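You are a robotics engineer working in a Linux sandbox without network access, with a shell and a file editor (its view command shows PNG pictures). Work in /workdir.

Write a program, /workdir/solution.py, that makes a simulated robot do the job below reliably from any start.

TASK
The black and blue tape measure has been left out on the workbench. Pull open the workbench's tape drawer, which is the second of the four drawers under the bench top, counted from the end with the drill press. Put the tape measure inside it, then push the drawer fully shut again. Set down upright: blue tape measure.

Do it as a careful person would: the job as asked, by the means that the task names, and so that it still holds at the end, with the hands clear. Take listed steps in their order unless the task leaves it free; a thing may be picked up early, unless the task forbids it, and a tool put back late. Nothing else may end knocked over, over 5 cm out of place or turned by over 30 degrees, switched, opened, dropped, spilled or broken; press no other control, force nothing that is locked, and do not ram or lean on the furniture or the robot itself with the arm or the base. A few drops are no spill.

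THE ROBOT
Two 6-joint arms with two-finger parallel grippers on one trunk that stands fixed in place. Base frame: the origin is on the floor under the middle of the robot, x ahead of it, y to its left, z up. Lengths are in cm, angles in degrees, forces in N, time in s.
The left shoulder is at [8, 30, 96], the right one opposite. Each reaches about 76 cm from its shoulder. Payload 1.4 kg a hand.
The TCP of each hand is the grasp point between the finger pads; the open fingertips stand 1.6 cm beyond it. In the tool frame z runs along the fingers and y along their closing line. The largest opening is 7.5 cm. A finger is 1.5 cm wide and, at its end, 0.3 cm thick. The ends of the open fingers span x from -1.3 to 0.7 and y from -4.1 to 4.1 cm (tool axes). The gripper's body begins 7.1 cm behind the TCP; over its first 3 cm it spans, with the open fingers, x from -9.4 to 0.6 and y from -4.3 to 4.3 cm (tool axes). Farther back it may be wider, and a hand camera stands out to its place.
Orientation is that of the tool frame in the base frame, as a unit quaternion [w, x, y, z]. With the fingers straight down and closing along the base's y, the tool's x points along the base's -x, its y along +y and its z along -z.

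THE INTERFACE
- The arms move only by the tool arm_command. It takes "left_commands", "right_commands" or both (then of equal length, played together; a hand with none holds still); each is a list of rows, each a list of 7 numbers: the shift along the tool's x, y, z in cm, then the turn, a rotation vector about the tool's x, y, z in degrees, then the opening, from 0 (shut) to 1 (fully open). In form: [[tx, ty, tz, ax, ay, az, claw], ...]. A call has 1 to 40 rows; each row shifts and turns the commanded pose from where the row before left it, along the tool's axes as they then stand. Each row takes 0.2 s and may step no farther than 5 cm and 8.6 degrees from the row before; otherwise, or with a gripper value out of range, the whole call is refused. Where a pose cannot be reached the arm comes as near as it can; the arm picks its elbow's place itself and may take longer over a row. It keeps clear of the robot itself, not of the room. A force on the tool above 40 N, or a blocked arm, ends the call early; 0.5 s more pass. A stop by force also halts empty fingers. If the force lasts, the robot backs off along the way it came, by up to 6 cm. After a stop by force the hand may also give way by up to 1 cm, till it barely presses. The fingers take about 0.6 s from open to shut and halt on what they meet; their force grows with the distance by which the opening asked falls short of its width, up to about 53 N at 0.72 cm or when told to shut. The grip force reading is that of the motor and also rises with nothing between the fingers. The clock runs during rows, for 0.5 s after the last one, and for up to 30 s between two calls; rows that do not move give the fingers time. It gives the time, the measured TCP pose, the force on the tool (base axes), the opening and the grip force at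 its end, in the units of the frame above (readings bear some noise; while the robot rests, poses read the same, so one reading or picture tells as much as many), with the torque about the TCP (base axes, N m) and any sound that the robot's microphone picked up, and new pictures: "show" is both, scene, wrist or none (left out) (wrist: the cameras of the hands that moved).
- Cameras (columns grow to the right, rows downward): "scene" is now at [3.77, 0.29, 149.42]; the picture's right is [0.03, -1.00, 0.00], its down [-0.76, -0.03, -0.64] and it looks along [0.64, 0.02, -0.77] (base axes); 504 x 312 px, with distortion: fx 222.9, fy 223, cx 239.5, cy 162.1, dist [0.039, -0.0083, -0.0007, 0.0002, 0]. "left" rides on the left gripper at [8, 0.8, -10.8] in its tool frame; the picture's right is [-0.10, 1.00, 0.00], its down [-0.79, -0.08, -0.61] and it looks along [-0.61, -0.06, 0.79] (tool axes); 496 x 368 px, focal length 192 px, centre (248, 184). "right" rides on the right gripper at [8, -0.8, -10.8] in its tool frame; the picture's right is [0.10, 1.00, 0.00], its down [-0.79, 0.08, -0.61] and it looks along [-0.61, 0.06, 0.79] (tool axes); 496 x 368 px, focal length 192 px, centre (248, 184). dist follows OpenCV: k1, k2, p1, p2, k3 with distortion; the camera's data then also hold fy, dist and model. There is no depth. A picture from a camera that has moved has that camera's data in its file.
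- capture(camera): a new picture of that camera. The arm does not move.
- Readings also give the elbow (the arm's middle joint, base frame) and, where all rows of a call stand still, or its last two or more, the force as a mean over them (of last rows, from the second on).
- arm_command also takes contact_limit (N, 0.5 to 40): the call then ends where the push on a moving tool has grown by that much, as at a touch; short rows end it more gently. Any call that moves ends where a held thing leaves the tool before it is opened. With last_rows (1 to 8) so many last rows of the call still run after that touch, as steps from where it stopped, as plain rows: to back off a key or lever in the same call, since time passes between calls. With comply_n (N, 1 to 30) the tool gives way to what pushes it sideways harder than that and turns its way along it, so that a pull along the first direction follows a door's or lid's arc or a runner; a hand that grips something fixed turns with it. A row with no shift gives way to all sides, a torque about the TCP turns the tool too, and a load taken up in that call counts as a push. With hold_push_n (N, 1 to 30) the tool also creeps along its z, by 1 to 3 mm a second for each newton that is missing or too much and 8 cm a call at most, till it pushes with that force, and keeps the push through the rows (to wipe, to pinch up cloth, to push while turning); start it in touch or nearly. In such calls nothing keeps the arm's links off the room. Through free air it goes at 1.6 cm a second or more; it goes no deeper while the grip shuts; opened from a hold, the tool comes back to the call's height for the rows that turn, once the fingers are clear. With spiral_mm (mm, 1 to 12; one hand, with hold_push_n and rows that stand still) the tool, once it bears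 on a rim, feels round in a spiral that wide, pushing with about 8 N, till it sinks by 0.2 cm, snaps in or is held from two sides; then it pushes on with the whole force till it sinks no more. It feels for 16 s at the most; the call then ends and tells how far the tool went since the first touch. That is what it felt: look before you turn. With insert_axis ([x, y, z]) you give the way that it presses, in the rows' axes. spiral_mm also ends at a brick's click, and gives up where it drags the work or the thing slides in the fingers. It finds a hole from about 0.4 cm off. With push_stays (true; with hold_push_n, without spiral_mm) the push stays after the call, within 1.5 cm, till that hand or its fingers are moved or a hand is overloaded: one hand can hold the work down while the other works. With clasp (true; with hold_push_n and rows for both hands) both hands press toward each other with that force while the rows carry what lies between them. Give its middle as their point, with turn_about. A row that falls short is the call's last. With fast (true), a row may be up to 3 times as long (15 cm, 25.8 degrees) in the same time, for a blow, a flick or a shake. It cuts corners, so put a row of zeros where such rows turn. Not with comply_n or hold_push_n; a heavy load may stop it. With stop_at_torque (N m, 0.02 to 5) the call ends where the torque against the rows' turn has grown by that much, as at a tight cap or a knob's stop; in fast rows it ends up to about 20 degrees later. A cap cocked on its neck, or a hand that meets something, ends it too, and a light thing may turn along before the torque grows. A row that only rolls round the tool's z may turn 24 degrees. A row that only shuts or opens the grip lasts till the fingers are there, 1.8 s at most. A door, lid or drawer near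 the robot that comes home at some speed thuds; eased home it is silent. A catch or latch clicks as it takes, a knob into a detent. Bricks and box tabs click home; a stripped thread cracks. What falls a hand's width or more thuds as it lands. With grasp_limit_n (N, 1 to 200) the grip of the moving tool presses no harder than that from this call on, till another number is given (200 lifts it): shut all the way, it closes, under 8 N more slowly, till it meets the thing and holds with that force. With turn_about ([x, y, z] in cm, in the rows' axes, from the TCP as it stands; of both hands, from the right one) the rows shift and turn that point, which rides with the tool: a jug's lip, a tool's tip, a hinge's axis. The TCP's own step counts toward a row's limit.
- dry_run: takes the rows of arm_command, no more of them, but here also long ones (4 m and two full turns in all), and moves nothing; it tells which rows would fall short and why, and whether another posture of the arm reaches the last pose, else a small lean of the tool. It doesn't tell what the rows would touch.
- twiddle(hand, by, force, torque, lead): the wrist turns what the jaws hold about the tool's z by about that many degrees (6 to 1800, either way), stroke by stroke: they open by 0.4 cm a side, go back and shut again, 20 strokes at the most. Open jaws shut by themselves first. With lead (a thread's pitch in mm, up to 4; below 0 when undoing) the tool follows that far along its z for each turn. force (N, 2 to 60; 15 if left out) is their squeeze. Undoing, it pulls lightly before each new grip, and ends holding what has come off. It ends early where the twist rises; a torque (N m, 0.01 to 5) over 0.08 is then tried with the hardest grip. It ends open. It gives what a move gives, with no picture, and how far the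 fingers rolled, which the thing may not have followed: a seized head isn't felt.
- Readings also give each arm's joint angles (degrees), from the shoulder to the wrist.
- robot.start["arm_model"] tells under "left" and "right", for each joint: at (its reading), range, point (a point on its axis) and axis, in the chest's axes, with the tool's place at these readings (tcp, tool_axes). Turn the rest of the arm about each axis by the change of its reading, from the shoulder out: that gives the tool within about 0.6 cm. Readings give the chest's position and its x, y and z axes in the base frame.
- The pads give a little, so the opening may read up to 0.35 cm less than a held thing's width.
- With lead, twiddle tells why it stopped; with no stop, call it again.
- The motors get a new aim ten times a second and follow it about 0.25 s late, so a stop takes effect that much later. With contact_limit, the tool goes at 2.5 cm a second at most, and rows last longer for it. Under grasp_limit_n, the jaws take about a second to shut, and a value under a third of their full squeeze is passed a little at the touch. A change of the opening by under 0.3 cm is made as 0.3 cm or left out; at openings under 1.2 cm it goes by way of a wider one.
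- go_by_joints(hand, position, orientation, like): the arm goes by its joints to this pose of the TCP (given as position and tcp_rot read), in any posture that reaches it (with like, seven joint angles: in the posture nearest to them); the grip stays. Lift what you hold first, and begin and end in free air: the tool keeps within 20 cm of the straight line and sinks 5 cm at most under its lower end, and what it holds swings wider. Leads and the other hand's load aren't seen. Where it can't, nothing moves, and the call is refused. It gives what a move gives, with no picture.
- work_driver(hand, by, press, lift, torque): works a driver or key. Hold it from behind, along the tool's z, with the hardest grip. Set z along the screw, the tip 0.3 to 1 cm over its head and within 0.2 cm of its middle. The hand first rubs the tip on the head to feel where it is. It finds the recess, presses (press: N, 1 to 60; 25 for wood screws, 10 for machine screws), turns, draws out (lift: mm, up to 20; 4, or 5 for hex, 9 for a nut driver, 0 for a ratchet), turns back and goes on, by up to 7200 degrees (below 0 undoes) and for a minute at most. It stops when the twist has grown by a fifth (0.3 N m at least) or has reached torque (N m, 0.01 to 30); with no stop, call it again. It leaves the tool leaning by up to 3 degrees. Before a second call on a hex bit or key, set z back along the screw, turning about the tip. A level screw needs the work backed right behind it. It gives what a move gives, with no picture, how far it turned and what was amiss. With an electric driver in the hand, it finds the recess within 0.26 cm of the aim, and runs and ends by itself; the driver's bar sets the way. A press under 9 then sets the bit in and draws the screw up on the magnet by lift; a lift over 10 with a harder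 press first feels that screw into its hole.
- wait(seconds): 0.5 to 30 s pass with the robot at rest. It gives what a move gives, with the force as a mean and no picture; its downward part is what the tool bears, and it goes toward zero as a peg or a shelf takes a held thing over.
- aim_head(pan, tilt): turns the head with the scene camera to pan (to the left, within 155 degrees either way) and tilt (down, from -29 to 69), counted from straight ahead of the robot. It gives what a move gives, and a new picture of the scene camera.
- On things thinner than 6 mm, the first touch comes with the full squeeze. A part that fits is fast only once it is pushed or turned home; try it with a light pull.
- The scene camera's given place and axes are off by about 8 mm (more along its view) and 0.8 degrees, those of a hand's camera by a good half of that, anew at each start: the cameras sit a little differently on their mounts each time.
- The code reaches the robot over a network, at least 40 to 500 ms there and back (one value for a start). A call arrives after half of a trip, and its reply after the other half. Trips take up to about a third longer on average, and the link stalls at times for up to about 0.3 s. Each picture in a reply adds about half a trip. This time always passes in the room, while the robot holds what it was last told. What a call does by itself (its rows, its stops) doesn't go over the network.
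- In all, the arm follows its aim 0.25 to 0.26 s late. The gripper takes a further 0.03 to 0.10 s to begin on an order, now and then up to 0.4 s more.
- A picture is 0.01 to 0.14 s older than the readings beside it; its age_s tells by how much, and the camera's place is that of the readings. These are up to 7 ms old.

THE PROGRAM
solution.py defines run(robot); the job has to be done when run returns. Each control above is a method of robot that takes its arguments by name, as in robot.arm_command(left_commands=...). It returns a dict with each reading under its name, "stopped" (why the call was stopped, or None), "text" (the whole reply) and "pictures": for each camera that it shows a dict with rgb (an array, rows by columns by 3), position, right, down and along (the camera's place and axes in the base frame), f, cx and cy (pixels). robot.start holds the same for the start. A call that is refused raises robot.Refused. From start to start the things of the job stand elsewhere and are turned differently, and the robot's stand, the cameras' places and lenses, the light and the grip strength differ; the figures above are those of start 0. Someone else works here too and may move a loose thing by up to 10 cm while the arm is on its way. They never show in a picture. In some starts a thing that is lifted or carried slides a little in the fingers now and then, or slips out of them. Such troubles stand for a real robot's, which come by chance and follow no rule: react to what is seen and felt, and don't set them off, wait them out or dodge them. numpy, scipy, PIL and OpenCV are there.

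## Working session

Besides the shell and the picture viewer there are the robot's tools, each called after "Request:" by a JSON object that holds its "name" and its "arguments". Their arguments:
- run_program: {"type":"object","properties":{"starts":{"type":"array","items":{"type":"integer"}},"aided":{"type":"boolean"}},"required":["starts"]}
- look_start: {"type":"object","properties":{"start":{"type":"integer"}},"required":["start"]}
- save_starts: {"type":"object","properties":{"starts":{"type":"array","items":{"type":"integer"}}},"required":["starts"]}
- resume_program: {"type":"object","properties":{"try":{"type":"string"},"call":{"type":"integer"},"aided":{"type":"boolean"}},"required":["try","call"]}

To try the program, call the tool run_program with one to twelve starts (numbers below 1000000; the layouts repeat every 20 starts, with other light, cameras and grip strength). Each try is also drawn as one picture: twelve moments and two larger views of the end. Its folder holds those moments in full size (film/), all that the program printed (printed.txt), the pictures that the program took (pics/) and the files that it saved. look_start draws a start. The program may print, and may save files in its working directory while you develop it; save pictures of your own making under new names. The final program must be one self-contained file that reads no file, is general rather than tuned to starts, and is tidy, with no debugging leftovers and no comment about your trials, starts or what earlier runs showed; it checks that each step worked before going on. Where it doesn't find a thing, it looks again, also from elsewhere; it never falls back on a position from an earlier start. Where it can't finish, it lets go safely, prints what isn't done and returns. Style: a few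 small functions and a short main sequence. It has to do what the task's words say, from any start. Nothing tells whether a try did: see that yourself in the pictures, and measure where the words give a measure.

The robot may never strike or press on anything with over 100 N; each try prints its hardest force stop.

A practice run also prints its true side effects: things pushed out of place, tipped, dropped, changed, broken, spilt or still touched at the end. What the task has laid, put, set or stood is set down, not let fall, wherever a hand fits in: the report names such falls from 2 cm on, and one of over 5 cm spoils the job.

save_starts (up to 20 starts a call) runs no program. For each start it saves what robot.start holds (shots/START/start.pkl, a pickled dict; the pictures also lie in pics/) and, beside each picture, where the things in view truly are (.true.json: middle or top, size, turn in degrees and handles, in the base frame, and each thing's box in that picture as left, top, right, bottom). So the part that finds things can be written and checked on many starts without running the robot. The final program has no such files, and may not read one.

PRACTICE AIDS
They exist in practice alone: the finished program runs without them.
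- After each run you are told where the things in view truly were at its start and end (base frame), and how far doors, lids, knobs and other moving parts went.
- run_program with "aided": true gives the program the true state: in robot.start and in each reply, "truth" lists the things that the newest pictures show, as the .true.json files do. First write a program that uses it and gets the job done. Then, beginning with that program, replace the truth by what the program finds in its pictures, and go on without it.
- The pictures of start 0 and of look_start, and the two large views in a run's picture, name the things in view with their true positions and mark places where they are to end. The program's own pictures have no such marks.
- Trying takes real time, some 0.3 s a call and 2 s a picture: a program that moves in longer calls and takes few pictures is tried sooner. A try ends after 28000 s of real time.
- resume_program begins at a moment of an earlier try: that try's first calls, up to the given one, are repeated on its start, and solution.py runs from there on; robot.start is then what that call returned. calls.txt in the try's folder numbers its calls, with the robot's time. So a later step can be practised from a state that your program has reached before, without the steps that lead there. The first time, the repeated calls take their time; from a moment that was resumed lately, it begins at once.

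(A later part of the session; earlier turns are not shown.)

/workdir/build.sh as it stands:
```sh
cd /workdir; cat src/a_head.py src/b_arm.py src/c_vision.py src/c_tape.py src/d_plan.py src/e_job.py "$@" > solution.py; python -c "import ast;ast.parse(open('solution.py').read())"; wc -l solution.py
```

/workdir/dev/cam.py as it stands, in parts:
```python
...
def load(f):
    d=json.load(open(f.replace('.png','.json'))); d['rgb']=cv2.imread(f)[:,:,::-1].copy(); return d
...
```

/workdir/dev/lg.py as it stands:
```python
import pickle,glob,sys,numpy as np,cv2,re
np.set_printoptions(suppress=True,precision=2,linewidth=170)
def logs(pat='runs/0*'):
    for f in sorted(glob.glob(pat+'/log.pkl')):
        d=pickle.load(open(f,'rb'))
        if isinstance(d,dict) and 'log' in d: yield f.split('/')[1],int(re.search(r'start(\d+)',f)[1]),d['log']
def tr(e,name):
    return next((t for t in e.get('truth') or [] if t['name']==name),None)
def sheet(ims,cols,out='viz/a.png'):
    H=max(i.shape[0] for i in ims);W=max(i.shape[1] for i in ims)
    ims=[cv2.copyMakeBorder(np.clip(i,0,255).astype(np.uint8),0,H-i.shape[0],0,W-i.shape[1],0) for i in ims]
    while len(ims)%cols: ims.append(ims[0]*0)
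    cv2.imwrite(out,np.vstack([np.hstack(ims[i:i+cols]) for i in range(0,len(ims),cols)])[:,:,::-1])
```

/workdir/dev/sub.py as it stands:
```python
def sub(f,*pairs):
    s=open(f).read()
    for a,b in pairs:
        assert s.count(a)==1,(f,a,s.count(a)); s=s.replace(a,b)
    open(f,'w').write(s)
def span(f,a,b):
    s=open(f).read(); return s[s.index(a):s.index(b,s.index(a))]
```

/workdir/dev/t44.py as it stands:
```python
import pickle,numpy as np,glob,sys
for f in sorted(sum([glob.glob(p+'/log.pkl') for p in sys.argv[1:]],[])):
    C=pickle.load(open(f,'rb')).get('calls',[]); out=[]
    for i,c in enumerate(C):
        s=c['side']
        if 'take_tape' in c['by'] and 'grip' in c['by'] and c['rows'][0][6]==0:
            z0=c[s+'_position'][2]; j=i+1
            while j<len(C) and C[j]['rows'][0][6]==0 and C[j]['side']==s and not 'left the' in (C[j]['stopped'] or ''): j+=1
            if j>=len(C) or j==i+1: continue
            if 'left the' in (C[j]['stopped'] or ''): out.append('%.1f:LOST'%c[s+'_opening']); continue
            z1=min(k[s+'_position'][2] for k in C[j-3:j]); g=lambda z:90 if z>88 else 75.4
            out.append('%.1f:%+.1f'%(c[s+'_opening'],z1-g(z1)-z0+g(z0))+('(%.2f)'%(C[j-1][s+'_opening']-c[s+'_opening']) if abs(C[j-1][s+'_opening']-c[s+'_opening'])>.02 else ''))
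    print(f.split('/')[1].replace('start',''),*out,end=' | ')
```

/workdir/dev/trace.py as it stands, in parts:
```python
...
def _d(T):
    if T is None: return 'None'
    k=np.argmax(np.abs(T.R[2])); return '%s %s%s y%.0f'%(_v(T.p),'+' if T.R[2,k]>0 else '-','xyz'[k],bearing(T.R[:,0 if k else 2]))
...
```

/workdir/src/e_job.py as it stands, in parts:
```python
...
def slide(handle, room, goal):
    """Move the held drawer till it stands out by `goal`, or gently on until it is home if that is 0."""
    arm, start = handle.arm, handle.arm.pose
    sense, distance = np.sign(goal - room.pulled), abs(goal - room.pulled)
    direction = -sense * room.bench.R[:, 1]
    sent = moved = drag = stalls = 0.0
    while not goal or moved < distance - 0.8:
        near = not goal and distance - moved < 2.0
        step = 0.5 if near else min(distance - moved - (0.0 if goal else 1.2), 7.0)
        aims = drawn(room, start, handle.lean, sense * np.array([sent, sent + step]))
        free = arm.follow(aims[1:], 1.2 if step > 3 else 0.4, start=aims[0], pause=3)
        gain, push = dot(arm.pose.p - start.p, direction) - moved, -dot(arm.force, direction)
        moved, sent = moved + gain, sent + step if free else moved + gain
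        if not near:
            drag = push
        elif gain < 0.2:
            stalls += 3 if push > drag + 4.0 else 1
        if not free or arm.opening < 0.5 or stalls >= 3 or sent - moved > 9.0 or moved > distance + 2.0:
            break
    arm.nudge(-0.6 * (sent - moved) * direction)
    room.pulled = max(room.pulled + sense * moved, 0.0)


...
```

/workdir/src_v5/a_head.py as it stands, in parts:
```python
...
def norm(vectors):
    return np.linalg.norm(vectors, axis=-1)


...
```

Request:
{"name": "run_program", "arguments": {"starts": [8,9,17,6,24,27,34,13,1,39]}}

```text
start 8: the program ran to its end; ended at 139 s after 77 calls; force stops 0; side effects: none; picture: runs/033_start8/film.png
truly, at the start (base frame, cm): tape drawer middle [71.9, -23.5, 77.7], slid to 0.0 (shut 0.0, open 33.0); tape measure middle [50.4, -27.4, 93.3], turned 136.0 degrees; pine block middle [41.4, -37.1, 91.9], turned -135.0 degrees; pine block middle [46.3, -42.1, 91.9], turned -135.0 degrees; pine block middle [51.3, -47.0, 91.9], turned -135.0 degrees; rag drawer middle [38.3, -57.0, 77.7], slid to 0.0 (shut 0.0, open 33.0)
truly, at the end (base frame, cm): tape drawer middle [71.9, -23.4, 77.7], slid to 0.02 (shut 0.0, open 33.0); chuck guard middle [36.1, -61.5, 117.5], turned to 100.0 degrees (shut 0.0, open 100.0); pine block middle [41.4, -37.1, 91.9], turned -135.0 degrees; pine block middle [46.3, -42.1, 91.9], turned -135.0 degrees; pine block middle [51.3, -47.0, 91.9], turned -135.0 degrees; drill quill middle [39.2, -73.2, 120.9], slid to -0.0 (shut 0.0, open 5.5); rag drawer middle [38.3, -57.0, 77.7], slid to 0.0 (shut 0.0, open 33.0)
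truly, parts that move: tape drawer slides from 0 (shut) to 330 (open) mm: 0 at the start, 0 to 266.7 on the way, 0.2 at the end; rag drawer slides from 0 (shut) to 330 (open) mm: 0 at the start, 0 to 0 on the way, 0 at the end; chuck guard turns from 0 (shut) to 100 (open) degrees: 100 at the start, 100 to 100 on the way, 100 at the end; drill chuck turns from 0 (shut) to 360 (open) degrees: 0 at the start, 0 to 0 on the way, 0 at the end; drill switch turns from 0 (shut) to 50 (open) degrees: -0 at the start, -0 to -0 on the way, -0 at the end; drill quill slides from 0 (shut) to 55 (open) mm: -0 at the start, -0 to -0 on the way, -0 at the end; drill speed dial turns from 0 (shut) to 120 (open) degrees: 0 at the start, 0 to 0 on the way, 0 at the end; ultrasonic bath timer knob turns from 0 (shut) to 270 (open) degrees: 0 at the start, 0 to 0 on the way, 0 at the end
S [50.,-27.2,93.3] +z y132 b[17.8,9.7,93.3]
P right 15.7 tilt16 goal [42.,-10.9,78.7] +z y135 b[12.,-7.5,78.7]
F 2.00 [50.,-27.3,93.9] +z y135
T 2.08 [-0.3,0.1,0.3]
T 2.03 [-0.,0.1,-0.]
grip 3.17
down [42.1,-10.8,79.4]
S [42.2,-11.1,78.8] +z y133 b[12.,-7.2,78.7]
Done: the tape measure stands in the shut drawer.

start 9: the program ran to its end; ended at 153 s after 82 calls; force stops 0; side effects: none; picture: runs/033_start9/film.png
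truly, at the start (base frame, cm): tape drawer middle [71.9, -23.5, 77.7], slid to 0.0 (shut 0.0, open 33.0); tape measure middle [56.3, -21.2, 93.3], turned -52.0 degrees; pine block middle [41.4, -37.1, 91.9], turned -135.0 degrees; pine block middle [46.3, -42.1, 91.9], turned -135.0 degrees; pine block middle [51.3, -47.0, 91.9], turned -135.0 degrees; rag drawer middle [38.3, -57.0, 77.7], slid to 0.0 (shut 0.0, open 33.0)
truly, at the end (base frame, cm): tape drawer middle [71.9, -23.5, 77.7], slid to -0.0 (shut 0.0, open 33.0); chuck guard middle [36.1, -61.5, 117.5], turned to 100.0 degrees (shut 0.0, open 100.0); pine block middle [41.4, -37.1, 91.9], turned -135.0 degrees; pine block middle [46.3, -42.1, 91.9], turned -135.0 degrees; pine block middle [51.3, -47.0, 91.9], turned -135.0 degrees; drill chuck middle [39.2, -73.2, 116.1], turned to 0.0 degrees (shut 0.0, open 360.0); drill quill middle [39.2, -73.2, 120.9], slid to -0.0 (shut 0.0, open 5.5); rag drawer middle [38.3, -57.0, 77.7], slid to 0.0 (shut 0.0, open 33.0)
truly, parts that move: tape drawer slides from 0 (shut) to 330 (open) mm: 0 at the start, 0 to 265.5 on the way, -0 at the end; rag drawer slides from 0 (shut) to 330 (open) mm: 0 at the start, 0 to 0 on the way, 0 at the end; chuck guard turns from 0 (shut) to 100 (open) degrees: 100 at the start, 100 to 100 on the way, 100 at the end; drill chuck turns from 0 (shut) to 360 (open) degrees: 0 at the start, 0 to 0 on the way, 0 at the end; drill quill slides from 0 (shut) to 55 (open) mm: -0 at the start, -0 to -0 on the way, -0 at the end; drill switch turns from 0 (shut) to 50 (open) degrees: -0 at the start, -0 to -0 on the way, -0 at the end; drill speed dial turns from 0 (shut) to 120 (open) degrees: 0 at the start, 0 to 0 on the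 way, 0 at the end; ultrasonic bath timer knob turns from 0 (shut) to 270 (open) degrees: 0 at the start, 0 to 0 on the way, 0 at the end
S [55.5,-21.7,93.3] +z y-55 b[9.4,10.2,93.3]
P right 14.2 tilt40 goal [44.1,-11.3,78.7] +z y-15 b[10.,-5.2,78.7]
F 1.98 [57.3,-20.9,94.] +z y-52
T 1.86 [-0.6,0.5,-0.1]
T 1.87 [0.,-0.3,-0.3]
grip 3.17
down [45.2,-10.9,79.5]
S [44.5,-12.,78.8] +z y-1 b[10.1,-4.4,78.7]
Done: the tape measure stands in the shut drawer.

start 17: the program ran to its end; ended at 160 s after 77 calls; force stops 0; side effects: none; picture: runs/033_start17/film.png
truly, at the start (base frame, cm): tape drawer middle [68.4, -27.0, 77.7], slid to 0.0 (shut 0.0, open 33.0); tape measure middle [49.8, -21.3, 93.3], turned -129.0 degrees; pine block middle [37.8, -40.7, 91.9], turned -135.0 degrees; pine block middle [42.8, -45.6, 91.9], turned -135.0 degrees; pine block middle [47.7, -50.6, 91.9], turned -135.0 degrees; rag drawer middle [34.8, -60.6, 77.7], slid to 0.0 (shut 0.0, open 33.0)
truly, at the end (base frame, cm): tape drawer middle [68.4, -27.0, 77.7], slid to -0.0 (shut 0.0, open 33.0); pine block middle [37.8, -40.7, 91.9], turned -135.0 degrees; chuck guard middle [32.6, -65.1, 117.5], turned to 100.0 degrees (shut 0.0, open 100.0); pine block middle [42.8, -45.6, 91.9], turned -135.0 degrees; pine block middle [47.7, -50.6, 91.9], turned -135.0 degrees; drill chuck middle [35.7, -76.7, 116.1], turned to 0.0 degrees (shut 0.0, open 360.0); rag drawer middle [34.8, -60.6, 77.7], slid to 0.0 (shut 0.0, open 33.0); drill quill middle [35.7, -76.7, 120.9], slid to -0.0 (shut 0.0, open 5.5)
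truly, parts that move: tape drawer slides from 0 (shut) to 330 (open) mm: 0 at the start, 0 to 264.2 on the way, -0 at the end; rag drawer slides from 0 (shut) to 330 (open) mm: 0 at the start, 0 to 0 on the way, 0 at the end; chuck guard turns from 0 (shut) to 100 (open) degrees: 100 at the start, 100 to 100 on the way, 100 at the end; drill chuck turns from 0 (shut) to 360 (open) degrees: 0 at the start, 0 to 0 on the way, 0 at the end; drill switch turns from 0 (shut) to 50 (open) degrees: -0 at the start, -0 to -0 on the way, -0 at the end; drill quill slides from 0 (shut) to 55 (open) mm: -0 at the start, -0 to -0 on the way, -0 at the end; drill speed dial turns from 0 (shut) to 120 (open) degrees: -0 at the start, -0 to -0 on the way, -0 at the end; ultrasonic bath timer knob turns from 0 (shut) to 270 (open) degrees: 0 at the start, 0 to 0 on the way, 0 at the end
S [49.8,-21.4,93.3] +z y-126 b[9.4,5.7,93.3]
P right 15.0 tilt24 goal [39.,-14.2,78.8] +z y165 b[12.,-7.1,78.8]
F 1.84 [49.4,-21.6,93.2] +z y-124
T 1.53 [0.1,-0.4,0.2]
T 1.48 [0.,0.3,-0.]
grip 3.16
right arm stopped: stopped in row 4 (right hand): the held thing left the tool; the commanded pose is now the measured one
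down [40.2,-13.8,83.]
the tape measure slipped out of the fingers; looking again
S [37.6,-11.8,78.8] +z y179 b[11.3,-9.7,78.8]
F 1.51 [37.8,-12.7,78.7] +z y168
Done: the tape measure stands in the shut drawer.

start 6: the program ran to its end; ended at 142 s after 74 calls; force stops 0; side effects: none; picture: runs/033_start6/film.png
truly, at the start (base frame, cm): tape drawer middle [75.4, -19.9, 77.7], slid to 0.0 (shut 0.0, open 33.0); tape measure middle [51.0, -20.2, 93.3], turned -54.0 degrees; pine block middle [44.9, -33.6, 91.9], turned -135.0 degrees; pine block middle [49.9, -38.5, 91.9], turned -135.0 degrees; pine block middle [54.8, -43.5, 91.9], turned -135.0 degrees; rag drawer middle [41.8, -53.5, 77.7], slid to 0.0 (shut 0.0, open 33.0); chuck guard middle [39.6, -58.0, 117.5], turned to 100.0 degrees (shut 0.0, open 100.0)
truly, at the end (base frame, cm): tape drawer middle [75.4, -19.9, 77.7], slid to 0.01 (shut 0.0, open 33.0); chuck guard middle [39.6, -58.0, 117.5], turned to 100.0 degrees (shut 0.0, open 100.0); pine block middle [44.9, -33.6, 91.9], turned -135.0 degrees; pine block middle [49.9, -38.5, 91.9], turned -135.0 degrees; pine block middle [54.8, -43.5, 91.9], turned -135.0 degrees; drill chuck middle [42.8, -69.7, 116.1], turned to 0.0 degrees (shut 0.0, open 360.0); drill quill middle [42.8, -69.7, 120.9], slid to -0.0 (shut 0.0, open 5.5); rag drawer middle [41.8, -53.5, 77.7], slid to 0.0 (shut 0.0, open 33.0)
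truly, parts that move: tape drawer slides from 0 (shut) to 330 (open) mm: 0 at the start, 0 to 264.1 on the way, 0.1 at the end; rag drawer slides from 0 (shut) to 330 (open) mm: 0 at the start, 0 to 0 on the way, 0 at the end; chuck guard turns from 0 (shut) to 100 (open) degrees: 100 at the start, 100 to 100 on the way, 100 at the end; drill chuck turns from 0 (shut) to 360 (open) degrees: 0 at the start, 0 to 0 on the way, 0 at the end; drill quill slides from 0 (shut) to 55 (open) mm: -0 at the start, -0 to -0 on the way, -0 at the end; drill switch turns from 0 (shut) to 50 (open) degrees: -0 at the start, -0 to -0 on the way, -0 at the end; drill speed dial turns from 0 (shut) to 120 (open) degrees: -0 at the start, -0 to -0 on the way, -0 at the end; ultrasonic bath timer knob turns from 0 (shut) to 270 (open) degrees: 0 at the start, 0 to 0 on the way, 0 at the end
S [51.2,-20.6,93.3] +z y-53 b[17.7,6.,93.3]
P right 15.2 tilt24 goal [45.8,-7.4,78.8] +z y-14 b[12.,-7.1,78.8]
F 1.96 [52.2,-19.6,95.1] +z y-53
T 2.02 [-0.4,0.7,0.]
T 1.97 [-0.2,-0.3,-0.4]
grip 3.16
down [46.2,-6.9,80.9]
S [46.4,-9.1,78.8] +z y-21 b[12.8,-5.4,78.8]
Done: the tape measure stands in the shut drawer.

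start 24: the program ran to its end; ended at 165 s after 82 calls; force stops 0; side effects: none; picture: runs/033_start24/film.png
truly, at the start (base frame, cm): tape drawer middle [77.4, 4.3, 77.7], slid to 0.0 (shut 0.0, open 33.0); tape measure middle [64.4, -7.9, 93.3], turned -138.0 degrees; pine block middle [65.5, -27.0, 91.9], turned -90.0 degrees; sanding block middle [63.1, 43.0, 91.5], turned -180.0 degrees; pine block middle [72.5, -27.0, 91.9], turned -90.0 degrees; pine block middle [79.5, -27.0, 91.9], turned -90.0 degrees; rag drawer middle [77.4, -43.2, 77.7], slid to 0.0 (shut 0.0, open 33.0); rechargeable battery middle [65.5, 62.0, 90.7], turned -180.0 degrees
truly, at the end (base frame, cm): tape drawer middle [77.4, 4.3, 77.7], slid to -0.0 (shut 0.0, open 33.0); sanding block middle [63.1, 43.0, 91.5], turned -180.0 degrees
truly, parts that move: tape drawer slides from 0 (shut) to 330 (open) mm: 0 at the start, 0 to 248.3 on the way, -0 at the end; rag drawer slides from 0 (shut) to 330 (open) mm: 0 at the start, 0 to 0 on the way, 0 at the end; ultrasonic bath timer knob turns from 0 (shut) to 270 (open) degrees: 0 at the start, 0 to 0 on the way, 0 at the end; ultrasonic bath power button slides from 0 (shut) to 2 (open) mm: -0 at the start, -0 to -0 on the way, -0 at the end
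S [64.3,-7.3,93.3] +z y-138 b[12.1,9.,93.3]
P right 5.1 tilt45 goal [50.2,-7.2,78.7] +z y120 b[12.,-5.,78.7]
F 1.88 [64.7,-6.7,94.6] +z y-133
T 1.89 [-0.3,-0.6,0.3]
T 1.84 [-0.5,-0.,0.]
grip 3.18
down [49.4,-7.7,80.5]
S [49.9,-7.6,78.8] +z y120 b[12.4,-5.4,78.7]
Done: the tape measure stands in the shut drawer.

start 27: the program ran to its end; ended at 434 s after 209 calls; force stops 0; side effects: none; picture: runs/033_start27/film.png
truly, at the start (base frame, cm): tape drawer middle [71.9, -23.5, 77.7], slid to 0.0 (shut 0.0, open 33.0); tape measure middle [54.9, -22.9, 93.3], turned -12.0 degrees; pine block middle [41.4, -37.1, 91.9], turned -135.0 degrees; pine block middle [46.3, -42.1, 91.9], turned -135.0 degrees; pine block middle [51.3, -47.0, 91.9], turned -135.0 degrees; rag drawer middle [38.3, -57.0, 77.7], slid to 0.0 (shut 0.0, open 33.0)
truly, at the end (base frame, cm): tape drawer middle [71.9, -23.5, 77.7], slid to -0.0 (shut 0.0, open 33.0); pine block middle [41.4, -37.1, 91.9], turned -135.0 degrees; chuck guard middle [36.1, -61.5, 117.5], turned to 100.0 degrees (shut 0.0, open 100.0); pine block middle [46.3, -42.1, 91.9], turned -135.0 degrees; pine block middle [51.3, -47.0, 91.9], turned -135.0 degrees; drill chuck middle [39.2, -73.2, 116.1], turned to 0.0 degrees (shut 0.0, open 360.0); rag drawer middle [38.3, -57.0, 77.7], slid to 0.0 (shut 0.0, open 33.0); drill quill middle [39.2, -73.2, 120.9], slid to -0.0 (shut 0.0, open 5.5)
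truly, parts that move: tape drawer slides from 0 (shut) to 330 (open) mm: 0 at the start, 0 to 263.6 on the way, -0 at the end; rag drawer slides from 0 (shut) to 330 (open) mm: 0 at the start, 0 to 0 on the way, 0 at the end; chuck guard turns from 0 (shut) to 100 (open) degrees: 100 at the start, 100 to 100 on the way, 100 at the end; drill chuck turns from 0 (shut) to 360 (open) degrees: 0 at the start, 0 to 0 on the way, 0 at the end; drill quill slides from 0 (shut) to 55 (open) mm: -0 at the start, -0 to -0 on the way, -0 at the end; drill switch turns from 0 (shut) to 50 (open) degrees: -0 at the start, -0 to -0 on the way, -0 at the end; ultrasonic bath timer knob turns from 0 (shut) to 270 (open) degrees: 0 at the start, 0 to 0 on the way, 0 at the end; ultrasonic bath power button slides from 0 (shut) to 2 (open) mm: -0 at the start, -0 to -0 on the way, -0 at the end
S [55.3,-23.7,93.3] +z y-8 b[11.5,10.3,93.3]
P right 15.5 tilt24 goal [42.5,-11.7,78.8] +z y-15 b[12.,-7.2,78.8]
F 1.77 [56.4,-22.3,94.6] +z y-11
T 1.93 [-0.5,0.,0.1]
T 1.91 [-0.3,-0.4,-0.4]
grip 3.16
right arm stopped: stopped in row 21 (right hand): the held thing left the tool; the commanded pose is now the measured one
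down [42.8,-11.7,91.3]
the tape measure slipped out of the fingers; looking again
S [44.2,-20.8,77.] +y y-82 b[17.3,0.4,77.]
F 1.93 [45.4,-18.7,76.] +y y-84
the tape measure cannot be reached; looking again
S [44.3,-20.8,77.] +y y-83 b[17.2,0.5,77.]
F 1.94 [45.5,-18.7,76.] +y y-83
F 1.71 [45.2,-17.7,75.9] +y y-86
S [43.7,-12.4,77.] +y y-63 b[11.7,-5.9,77.]
F 1.84 [44.7,-9.2,76.5] +y y-66
P right 13.0 tilt20 goal [56.3,-25.4,91.6] +y y-15 b[12.,12.2,91.6]
F 2.08 [44.6,-10.1,76.1] +y y-65
T 1.97 [-0.3,-0.3,0.6]
T 1.97 [-0.,-0.1,0.2]
grip 6.66
down [55.4,-25.6,93.6]
S [55.,-26.5,91.6] +y y-14 b[13.7,12.,91.6]
F 1.95 [56.9,-28.4,92.2] +y y-9
P right 14.4 tilt28 goal [54.2,-27.5,93.3] +z y30 b[15.,12.2,93.3]
F 1.59 [55.9,-35.2,92.8] -y y4
P right 15.5 tilt32 goal [54.2,-27.5,93.3] +z y-120 b[15.,12.2,93.3]
F 1.87 [55.3,-34.4,90.9] +y y-9
P right 10.8 tilt37 goal [50.,-27.5,93.3] +z y30 b[18.,9.2,93.3]
F 1.81 [56.4,-35.,92.3] +y y-9
T 1.38 [-0.6,-0.6,0.3]
T 1.30 [-0.1,0.3,-0.2]
grip 7.41
down [50.,-27.2,94.1]
S [51.5,-28.7,93.3] +z y32 b[17.8,11.1,93.3]
F 2.01 [53.2,-27.4,94.1] +z y28
P right 15.3 tilt12 goal [41.1,-10.3,78.8] +z y-15 b[12.,-9.2,78.8]
F 1.68 [52.6,-27.4,94.5] +z y31
T 1.60 [-0.1,-0.,-0.3]
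T 1.59 [-0.5,-0.2,-0.4]
grip 3.16
down [41.4,-10.2,79.1]
S [40.9,-12.5,78.8] +z y-5 b[13.8,-7.8,78.8]
Done: the tape measure stands in the shut drawer.

start 34: the program ran to its end; ended at 139 s after 76 calls; force stops 0; side effects: none; picture: runs/033_start34/film.png
truly, at the start (base frame, cm): tape drawer middle [71.9, -23.5, 77.7], slid to 0.0 (shut 0.0, open 33.0); tape measure middle [57.3, -14.2, 93.3], turned 0.0 degrees; pine block middle [41.4, -37.1, 91.9], turned -135.0 degrees; pine block middle [46.3, -42.1, 91.9], turned -135.0 degrees; pine block middle [51.3, -47.0, 91.9], turned -135.0 degrees; rag drawer middle [38.3, -57.0, 77.7], slid to 0.0 (shut 0.0, open 33.0)
truly, at the end (base frame, cm): tape drawer middle [71.9, -23.5, 77.7], slid to -0.0 (shut 0.0, open 33.0); chuck guard middle [36.1, -61.5, 117.5], turned to 100.0 degrees (shut 0.0, open 100.0); pine block middle [41.4, -37.1, 91.9], turned -135.0 degrees; pine block middle [46.3, -42.1, 91.9], turned -135.0 degrees; pine block middle [51.3, -47.0, 91.9], turned -135.0 degrees; rag drawer middle [38.3, -57.0, 77.7], slid to 0.0 (shut 0.0, open 33.0)
truly, parts that move: tape drawer slides from 0 (shut) to 330 (open) mm: 0 at the start, 0 to 268.3 on the way, -0 at the end; rag drawer slides from 0 (shut) to 330 (open) mm: 0 at the start, 0 to 0 on the way, 0 at the end; chuck guard turns from 0 (shut) to 100 (open) degrees: 100 at the start, 100 to 100 on the way, 100 at the end; drill switch turns from 0 (shut) to 50 (open) degrees: -0 at the start, -0 to -0 on the way, -0 at the end; ultrasonic bath timer knob turns from 0 (shut) to 270 (open) degrees: 0 at the start, 0 to 0 on the way, 0 at the end; ultrasonic bath power button slides from 0 (shut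) to 2 (open) mm: -0 at the start, -0 to -0 on the way, -0 at the end
S [57.5,-14.,93.3] +z y3 b[3.5,5.9,93.3]
P right 14.3 tilt40 goal [45.,-10.8,78.8] +z y-15 b[10.,-5.2,78.8]
F 1.92 [56.9,-14.3,93.1] +z y2
T 1.79 [0.2,-0.1,-0.4]
T 1.67 [0.4,-0.1,-0.1]
grip 3.19
down [46.7,-10.2,78.2]
S [46.8,-9.7,78.8] +z y-24 b[8.,-4.7,78.8]
Done: the tape measure stands in the shut drawer.

start 13: the program ran to its end; ended at 165 s after 78 calls; force stops 1, the hardest at 40 N; side effects: none; picture: runs/033_start13/film.png
truly, at the start (base frame, cm): tape drawer middle [73.0, 29.5, 77.7], slid to 0.0 (shut 0.0, open 33.0); tape measure middle [69.0, 12.6, 93.3], turned 124.0 degrees; sanding block middle [41.7, 46.7, 91.5], turned -135.0 degrees; wrench drawer middle [39.4, 63.1, 77.7], slid to 0.0 (shut 0.0, open 33.0)
truly, at the end (base frame, cm): tape drawer middle [72.9, 29.5, 77.7], slid to 0.01 (shut 0.0, open 33.0); tape measure middle [79.7, 14.1, 78.7], turned 102.0 degrees; sanding block middle [41.7, 46.7, 91.5], turned -135.0 degrees; rechargeable battery middle [23.7, 61.9, 90.7], turned -135.0 degrees; rechargeable battery middle [19.4, 66.1, 90.7], turned -135.0 degrees; wrench drawer middle [39.4, 63.1, 77.7], slid to 0.0 (shut 0.0, open 33.0); battery charger middle [30.4, 79.9, 93.2], turned -45.0 degrees
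truly, parts that move: tape drawer slides from 0 (shut) to 330 (open) mm: 0 at the start, 0 to 261.3 on the way, 0.1 at the end; wrench drawer slides from 0 (shut) to 330 (open) mm: 0 at the start, 0 to 0 on the way, 0 at the end; charger switch turns from 0 (shut) to 50 (open) degrees: -0 at the start, -0 to -0 on the way, -0 at the end; ultrasonic bath timer knob turns from 0 (shut) to 270 (open) degrees: 0 at the start, 0 to 0 on the way, 0 at the end; ultrasonic bath power button slides from 0 (shut) to 2 (open) mm: -0 at the start, -0 to -0 on the way, -0 at the end
S [69.3,11.9,93.3] +z y120 b[9.8,8.1,93.3]
P left 6.9 tilt57 goal [60.4,-2.8,78.8] +z y104 b[14.,-8.6,78.8]
F 1.93 [68.4,12.8,92.6] +z y122
T 1.44 [-0.1,0.5,0.5]
T 1.55 [0.1,-0.4,-0.2]
grip 3.20
down [61.1,-3.4,79.7]
S [61.,-5.4,78.8] +z y95 b[16.3,-9.9,78.8]
right arm stopped: stopped in row 3 (right hand): the force on the tool passed its limit at 40 N (the readings are from after the stop); the commanded pose is now the measured one
Done: the tape measure stands in the shut drawer.

start 1: the program ran to its end; ended at 138 s after 76 calls; force stops 0; side effects: none; picture: runs/033_start1/film.png
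truly, at the start (base frame, cm): tape drawer middle [75.4, -27.0, 77.7], slid to 0.0 (shut 0.0, open 33.0); tape measure middle [55.5, -26.6, 93.3], turned -154.0 degrees; pine block middle [44.9, -40.7, 91.9], turned -135.0 degrees; pine block middle [49.9, -45.6, 91.9], turned -135.0 degrees; pine block middle [54.8, -50.6, 91.9], turned -135.0 degrees; rag drawer middle [41.8, -60.6, 77.7], slid to 0.0 (shut 0.0, open 33.0)
truly, at the end (base frame, cm): tape drawer middle [75.4, -27.0, 77.7], slid to -0.0 (shut 0.0, open 33.0); chuck guard middle [39.6, -65.1, 117.5], turned to 100.0 degrees (shut 0.0, open 100.0); pine block middle [44.9, -40.7, 91.9], turned -135.0 degrees; pine block middle [49.9, -45.6, 91.9], turned -135.0 degrees; pine block middle [54.8, -50.6, 91.9], turned -135.0 degrees; drill switch middle [38.3, -72.3, 128.4], turned to -0.0 degrees (shut 0.0, open 50.0); drill chuck middle [42.8, -76.7, 116.1], turned to 0.0 degrees (shut 0.0, open 360.0); drill quill middle [42.8, -76.7, 120.9], slid to -0.0 (shut 0.0, open 5.5); rag drawer middle [41.8, -60.6, 77.7], slid to 0.0 (shut 0.0, open 33.0); drill speed dial middle [51.7, -76.3, 129.0], turned to -0.0 degrees (shut 0.0, open 120.0)
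truly, parts that move: tape drawer slides from 0 (shut) to 330 (open) mm: 0 at the start, 0 to 269.4 on the way, -0 at the end; rag drawer slides from 0 (shut) to 330 (open) mm: 0 at the start, 0 to 0 on the way, 0 at the end; chuck guard turns from 0 (shut) to 100 (open) degrees: 100 at the start, 100 to 100 on the way, 100 at the end; drill switch turns from 0 (shut) to 50 (open) degrees: -0 at the start, -0 to -0 on the way, -0 at the end; drill chuck turns from 0 (shut) to 360 (open) degrees: 0 at the start, 0 to 0 on the way, 0 at the end; drill quill slides from 0 (shut) to 55 (open) mm: -0 at the start, -0 to -0 on the way, -0 at the end; drill speed dial turns from 0 (shut) to 120 (open) degrees: -0 at the start, -0 to -0 on the way, -0 at the end; ultrasonic bath timer knob turns from 0 (shut) to 270 (open) degrees: 0 at the start, 0 to 0 on the way, 0 at the end
S [54.2,-27.,93.3] +z y-152 b[14.2,7.7,93.3]
P right 15.4 tilt24 goal [45.,-14.9,78.8] +z y166 b[12.,-7.4,78.8]
F 1.85 [56.,-25.6,91.7] +z y-156
T 1.86 [-0.1,-0.4,0.5]
T 1.77 [-0.,-0.1,0.1]
grip 3.16
down [45.8,-14.6,77.9]
S [43.6,-14.6,78.8] +z y178 b[12.8,-8.5,78.8]
Done: the tape measure stands in the shut drawer.

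start 39: the program ran to its end; ended at 152 s after 74 calls; force stops 0; side effects: none; picture: runs/033_start39/film.png
truly, at the start (base frame, cm): tape drawer middle [75.4, -19.9, 77.7], slid to 0.0 (shut 0.0, open 33.0); tape measure middle [50.2, -22.2, 93.3], turned -55.0 degrees; pine block middle [44.9, -33.6, 91.9], turned -135.0 degrees; pine block middle [49.9, -38.5, 91.9], turned -135.0 degrees; pine block middle [54.8, -43.5, 91.9], turned -135.0 degrees; rag drawer middle [41.8, -53.5, 77.7], slid to 0.0 (shut 0.0, open 33.0)
truly, at the end (base frame, cm): tape drawer middle [75.4, -19.9, 77.7], slid to 0.03 (shut 0.0, open 33.0); chuck guard middle [39.6, -58.0, 117.5], turned to 100.0 degrees (shut 0.0, open 100.0); pine block middle [44.9, -33.6, 91.9], turned -135.0 degrees; pine block middle [49.9, -38.5, 91.9], turned -135.0 degrees; drill chuck middle [42.8, -69.7, 116.1], turned to 0.0 degrees (shut 0.0, open 360.0); pine block middle [54.8, -43.5, 91.9], turned -135.0 degrees; rag drawer middle [41.8, -53.5, 77.7], slid to 0.0 (shut 0.0, open 33.0)
truly, parts that move: tape drawer slides from 0 (shut) to 330 (open) mm: 0 at the start, 0 to 269.5 on the way, 0.3 at the end; rag drawer slides from 0 (shut) to 330 (open) mm: 0 at the start, 0 to 0 on the way, 0 at the end; chuck guard turns from 0 (shut) to 100 (open) degrees: 100 at the start, 100 to 100 on the way, 100 at the end; drill chuck turns from 0 (shut) to 360 (open) degrees: 0 at the start, 0 to 0 on the way, 0 at the end; drill switch turns from 0 (shut) to 50 (open) degrees: -0 at the start, -0 to -0 on the way, -0 at the end; drill speed dial turns from 0 (shut) to 120 (open) degrees: -0 at the start, -0 to -0 on the way, -0 at the end; drill feed handle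 turns from 0 (shut) to 100 (open) degrees: -0 at the start, -0 to -0 on the way, -0 at the end; ultrasonic bath timer knob turns from 0 (shut) to 270 (open) degrees: 0 at the start, 0 to 0 on the way, 0 at the end
S [50.9,-22.,93.3] +z y-55 b[19.1,6.4,93.3]
P right 15.6 tilt24 goal [45.6,-6.9,78.8] +z y-14 b[12.,-7.8,78.8]
F 2.01 [50.6,-22.4,93.5] +z y-55
T 2.08 [-0.1,0.2,0.1]
T 2.03 [0.1,-0.2,-0.3]
grip 3.18
down [45.9,-6.8,78.8]
S [45.9,-6.8,78.8] +z y-23 b[11.8,-7.7,78.8]
Done: the tape measure stands in the shut drawer.
```

```bash
cd /workdir && cat dev/calls.py; python dev/calls.py runs/033_start13 '.' | tail -32; python dev/t44.py 'runs/033*'
```

```text
import sys; sys.path.insert(0,'dev')
from lg import *
from scipy.spatial.transform import Rotation
C=pickle.load(open(sys.argv[1]+'/log.pkl','rb'))['calls']; pat=sys.argv[2]
for i,c in enumerate(C):
    by=[b for b in c['by'] if b not in('send','g','follow','<lambda>')]
    if re.search(pat,' '.join(by)):
        s=c['side']; w,x,y,z=c[s+'_tcp_rot']; R=Rotation.from_quat([x,y,z,w]).as_matrix(); rows=np.array(c['rows'])
        print(i,by[-1],s[0],'cmd',(R@rows[:,:3].sum(0)).round(1),'p',np.array(c[s+'_position']).round(1),'z',R[:,2],'F',np.array(c.get(s+'_mean force',c[s+'_contact_force'])).round(),c[s+'_opening'],'STOP' if c['stopped'] else '',np.array(c[s+'_joint angles']).round() if len(sys.argv)>3 else '')
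30 carry l cmd [ 0.7 -0.6 -5.9] p [60.2 -2.6 82.2] z [ 0.21 -0.8  -0.57] F [-15.   6.  -1.] 3.2  
31 nudge l cmd [ 0.  -0.  -0.8] p [60.2 -2.8 81.7] z [ 0.21 -0.8  -0.57] F [-3.  2. -1.] 3.2  
32 nudge l cmd [-0.   0.  -0.8] p [60.2 -2.8 80.8] z [ 0.2  -0.8  -0.57] F [-7.  3. -1.] 3.2  
33 nudge l cmd [ 0.  -0.  -0.8] p [60.4 -2.8 80.1] z [ 0.21 -0.8  -0.57] F [-7.  3. -0.] 3.2  
34 nudge l cmd [ 0.  -0.  -0.8] p [60.4 -2.9 79.6] z [ 0.21 -0.8  -0.56] F [-5.  3. -0.] 3.2  
35 nudge l cmd [ 0.  -0.  -0.8] p [60.7 -3.1 79.5] z [ 0.21 -0.81 -0.55] F [-4.  2.  1.] 3.2  
36 nudge l cmd [ 0.  -0.  -0.8] p [61.  -3.4 79.4] z [ 0.22 -0.82 -0.54] F [-7.  3.  2.] 3.2  
37 nudge l cmd [0. 0. 1.] p [61.  -3.4 79.4] z [ 0.22 -0.82 -0.54] F [-3.  2. -1.] 3.2  
38 grip l cmd [0. 0. 0.] p [61.1 -3.4 79.7] z [ 0.22 -0.82 -0.54] F [-6.  2. -0.] 5.97  
39 withdraw l cmd [-1.   0.6  9.9] p [60.3 -3.1 89.1] z [ 0.25 -0.83 -0.49] F [ 1. -1. -2.] 5.97  
40 withdraw l cmd [-1.8  1.1  9.9] p [59.3 -2.7 99.5] z [ 0.28 -0.86 -0.42] F [-3.  0. -2.] 5.97  
41 withdraw l cmd [-2.1  1.3  9.8] p [ 58.   -1.9 109.1] z [ 0.33 -0.89 -0.32] F [11. -5.  4.] 5.97  
42 travel l cmd [-58.2  -3.5  22.8] p [ 26.2  45.3 108.3] z [ 0.3   0.23 -0.93] F [2. 2. 4.] 5.97  
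43 travel r cmd [-18.8  22.5 -40. ] p [37.2 -9.9 84.6] z [ 0.56  0.52 -0.65] F [ 0. -1.  2.] 4.17  
44 go r cmd [-0.6  0.2 -0.3] p [36.7 -9.8 84.2] z [ 0.55  0.53 -0.65] F [-0. -0.  2.] 4.17  
45 go r cmd [-0.1  3.2 -2.3] p [36.2 -6.7 81.6] z [ 0.53  0.54 -0.66] F [-2. -4.  4.] 4.17  
46 go r cmd [0.5 0.1 0.4] p [36.6 -6.5 82. ] z [ 0.55  0.53 -0.64] F [-0. -3.  1.] 4.17  
47 go r cmd [ 1.7  1.6 -2.1] p [38.3 -5.  80. ] z [ 0.54  0.53 -0.65] F [-2. -1.  3.] 4.17  
48 grip r cmd [0. 0. 0.] p [38.3 -5.1 79.8] z [ 0.54  0.53 -0.65] F [-2. -2.  2.] 0.97  
49 slide r cmd [5.1 4.8 0. ] p [42.4 -1.2 79.8] z [ 0.56  0.53 -0.64] F [-14. -11.  12.] 0.97  
50 slide r cmd [ 5.1  4.8 -0.1] p [47.4  3.9 79.8] z [ 0.58  0.54 -0.61] F [-15. -12.  12.] 0.97  
51 slide r cmd [ 5.1  4.8 -0.1] p [52.5  8.8 79.9] z [ 0.6   0.55 -0.58] F [-15. -13.  10.] 0.97  
52 slide r cmd [ 3.6  3.3 -0.2] p [56.  12.3 80. ] z [ 0.62  0.56 -0.55] F [-17. -14.  10.] 0.97  
53 slide r cmd [ 0.4  0.3 -0. ] p [56.4 12.7 80. ] z [ 0.62  0.56 -0.55] F [-16. -14.   9.] 0.97  
54 slide r cmd [ 0.4  0.3 -0. ] p [56.7 13.1 80. ] z [ 0.62  0.56 -0.55] F [-16. -14.   9.] 0.97  
55 slide r cmd [ 0.4  0.3 -0. ] p [57.  13.3 80. ] z [ 0.61  0.56 -0.55] F [-21. -19.  12.] 0.97  
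56 slide r cmd [ 0.4  0.3 -0. ] p [57.  13.3 80.1] z [ 0.61  0.54 -0.58] F [ 2.  4. -0.] 0.97 STOP 
57 nudge r cmd [0. 0. 0.] p [57.  13.3 80.1] z [ 0.61  0.54 -0.58] F [2. 3. 0.] 0.97  
58 grip r cmd [0. 0. 0.] p [57.  13.4 80.2] z [ 0.62  0.54 -0.57] F [2. 3. 0.] 4.17  
59 go r cmd [-4.2 -3.8  4.1] p [52.7  9.4 83. ] z [ 0.61  0.54 -0.58] F [ 6.  5. -3.] 4.17  
60 go r cmd [ 2.  -1.3  0.4] p [54.8  8.3 84.2] z [ 0.62  0.61 -0.49] F [ 3.  2. -0.] 4.17  
61 travel r cmd [-64.9  24.7  19. ] p [ 26.2 -45.4 107.7] z [ 0.3  -0.24 -0.92] F [ 2. -1. -1.] 4.17  
033_1 3.2:+0.3 | 033_13 3.2:+0.1 | 033_17 3.2:LOST | 033_24 3.2:-1.2 | 033_27 3.2:LOST 6.7:+0.9 7.4:+0.3(-0.07) 3.2:-0.0 | 033_34 3.2:+0.8(-0.03) | 033_39 3.2:+0.4 | 033_6 3.2:+1.4(0.05) | 033_8 3.2:+0.3 | 033_9 3.2:+1.0 | 
```

View /workdir/runs/033_start13/film.png

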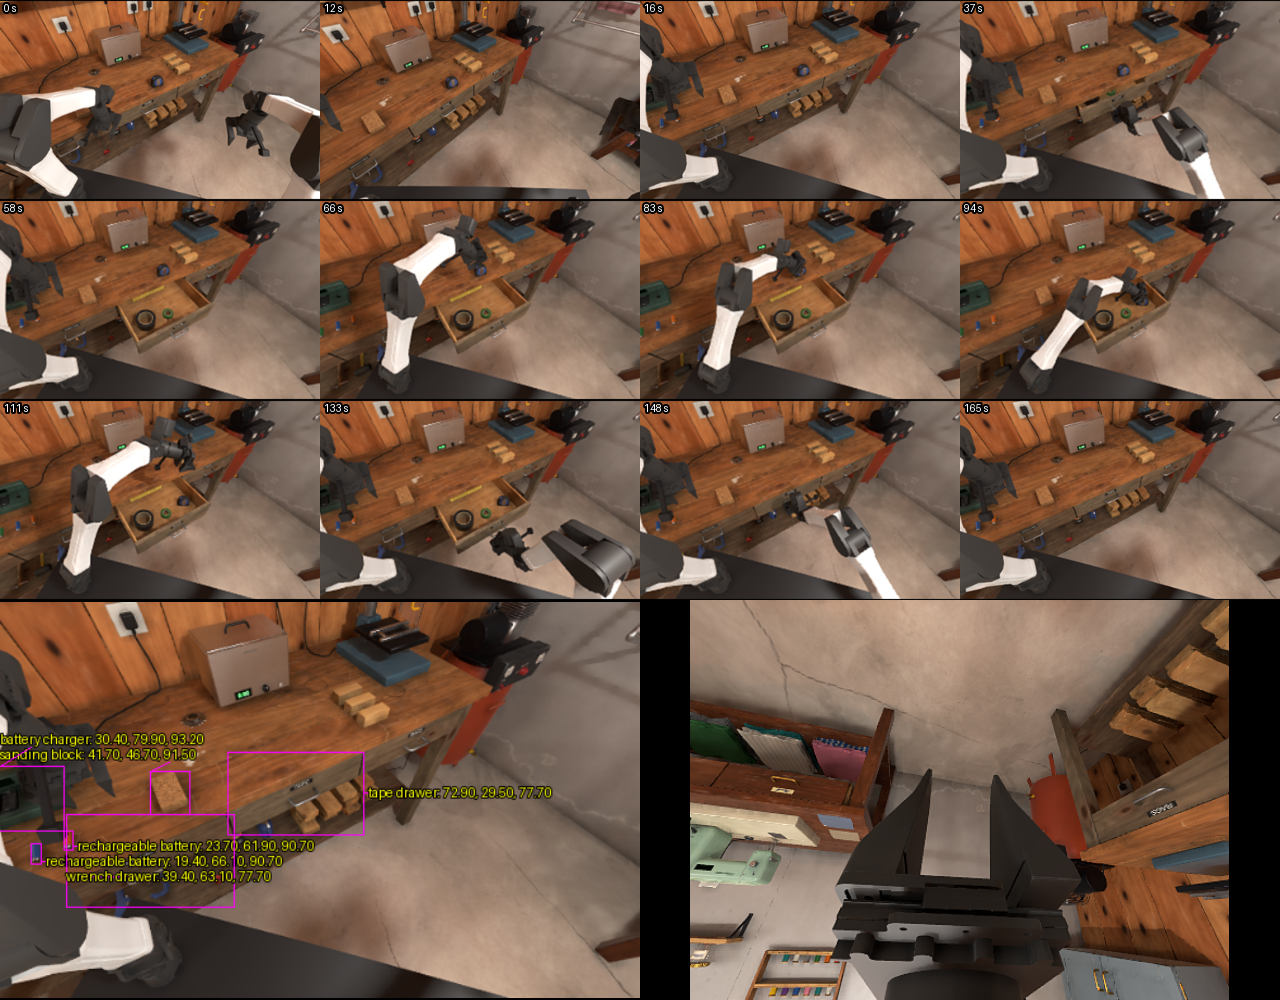

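```bash
cd /workdir && cat > dev/t45.py <<'E'
import pickle,numpy as np,glob,sys
for f in sorted(sum([glob.glob(p+'/log.pkl') for p in sys.argv[1:]],[])):
    C=pickle.load(open(f,'rb')).get('calls',[])
    idx=[i for i,c in enumerate(C) if 'slide' in c['by'] and 'nudge' not in c['by']]
    if not idx: continue
    g=[idx[-1]]
    while g[0]-1 in idx: g.insert(0,g[0]-1)
    s=C[g[0]]['side']; P=np.array([C[i][s+'_position'] for i in [g[0]-1]+g]); d=(P[-1]-P[0])*[1,1,0]; d/=np.linalg.norm(d)
    out=[]
    for k,i in enumerate(g):
        F=-np.array(C[i].get(s+'_mean force',C[i][s+'_contact_force']))@d; st=np.linalg.norm(np.sum(np.array(C[i]['rows'])[:,:3],0))
        if k>=2: out.append('%s%.2f/%.0f%s'%('n' if st<.7 else '',(P[k+1]-P[k])@d,F,'!' if C[i]['stopped'] else ''))
    print(f.split('/')[1].replace('start',''),*out)
E
python dev/t45.py 'runs/020*' 'runs/023*' 'runs/033*'
```

```text
020_21 7.04/12 7.11/13 n0.56/15 n0.54/15 n0.26/20 n0.09/27
020_22 6.88/14 7.09/15 n0.53/16 n0.59/16 n0.41/18 n0.06/26
020_23 6.77/17 6.41/18 n0.56/18 n0.47/18 n0.33/20 n0.03/23
020_24 6.79/15 7.19/17 n0.64/16 n0.43/17 n0.35/17 n0.03/21
020_25 6.94/20 7.16/19 n0.64/21 n0.62/21 n0.48/21 n0.33/23 n0.05/30
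020_27 6.82/16 6.94/18 1.45/19 n0.52/20 n0.44/19 n0.41/20 n0.04/22 n0.04/23 n0.05/25
020_28 6.92/11 7.06/13 n0.49/13 n0.54/13 n0.38/13 n0.34/17 n0.04/22
020_30 7.14/12 6.89/12 n0.52/14 n0.49/13 n0.44/13 n0.39/15 n0.07/20
020_31 6.88/13 7.23/15 n0.57/16 n0.52/15 n0.30/21 n0.02/25
020_33 7.04/18 7.25/21 n0.51/20 n0.53/20 n0.44/21 n0.52/22 n0.06/29
020_34 6.94/14 7.11/15 n0.52/14 n0.45/15 n0.58/15 n0.33/20 n0.04/25
023_26 6.86/13 7.04/14 n0.54/15 n0.49/15 n0.48/14 n0.49/14 n0.05/23
023_29 6.92/13 7.07/13 0.92/14 n0.56/13 n0.48/15 n0.12/18
023_32 7.08/14 7.09/14 0.86/14 n0.47/14 n0.26/18 n0.06/22
023_35 7.10/15 6.94/16 1.03/17 n0.53/18 n0.55/18 n0.10/23
023_36 6.72/13 7.03/14 1.41/14 n0.35/16 n0.06/20
023_37 6.89/19 7.04/20 0.96/21 n0.43/20 n0.50/21 n0.35/24 n0.04/27
023_38 7.08/13 7.09/15 n0.52/16 n0.49/15 n0.59/16 n0.26/22 n0.06/27
023_39 7.08/11 7.17/10 1.63/11
023_40 7.16/15 7.06/17 0.80/18 n0.50/17 n0.49/19 n0.10/24
023_41 6.89/12 7.04/14 n0.52/14 n0.51/16 n0.56/17 n0.06/22
023_44 7.11/19 6.97/20 1.05/22 n0.54/21 n0.53/20 n0.58/18 n0.10/23 n0.03/25 n0.05/27
023_49 6.97/15 6.99/16 n0.50/16 n0.49/16 n0.63/17 n0.31/21 n0.07/22
033_1 7.18/20 5.58/21 n0.57/21 n0.53/20 n0.38/25 n0.02/31
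033_13 7.06/20 4.96/22 n0.53/21 n0.52/21 n0.36/28 n-0.04/-4!
033_17 6.99/16 5.24/18 n0.61/18 n0.47/18 n0.42/19 n0.09/22 n0.04/24
033_24 7.23/16 6.02/16 n0.45/18 n0.63/16 n0.36/17 n0.36/19 n0.03/21
033_27 6.63/18 6.33/19 n0.50/18 n0.45/19 n0.44/20 n0.05/22 n0.06/24
033_34 6.84/13 5.52/12 n0.53/15 n0.43/14 n0.50/16 n0.02/25
033_39 7.11/14 5.78/16 n0.47/15 n0.57/17 n0.02/24
033_6 7.18/16 5.62/17 n0.60/17 n0.53/18 n0.07/25
033_8 6.96/14 5.87/16 n0.49/15 n0.49/16 n0.04/23
033_9 6.94/14 5.18/15 n0.57/15 n0.63/15 n0.48/16 n0.10/21
```

```bash
cd /workdir && cat > /tmp/e2.py <<'E'
exec(open('dev/sub.py').read())
sub('src/e_job.py',("""        elif gain < 0.2:
            stalls += 3 if push > drag + 4.0 else 1
""","""        elif gain < 0.4:
            stalls += 3 if push > drag + 4.0 else int(gain < 0.2)
"""))
E
python /tmp/e2.py && cat > dev/blind.py <<'E'

# ---- harness: the head never finds the tape measure
_ft=find_tape
def find_tape(camera, room, near=False):
    r=_ft(camera, room, near) if near else None
    if near: print('hand search ->', _d(r))
    return r
E
sh build.sh dev/trace.py dev/blind.py
```

```text
1345 solution.py
```

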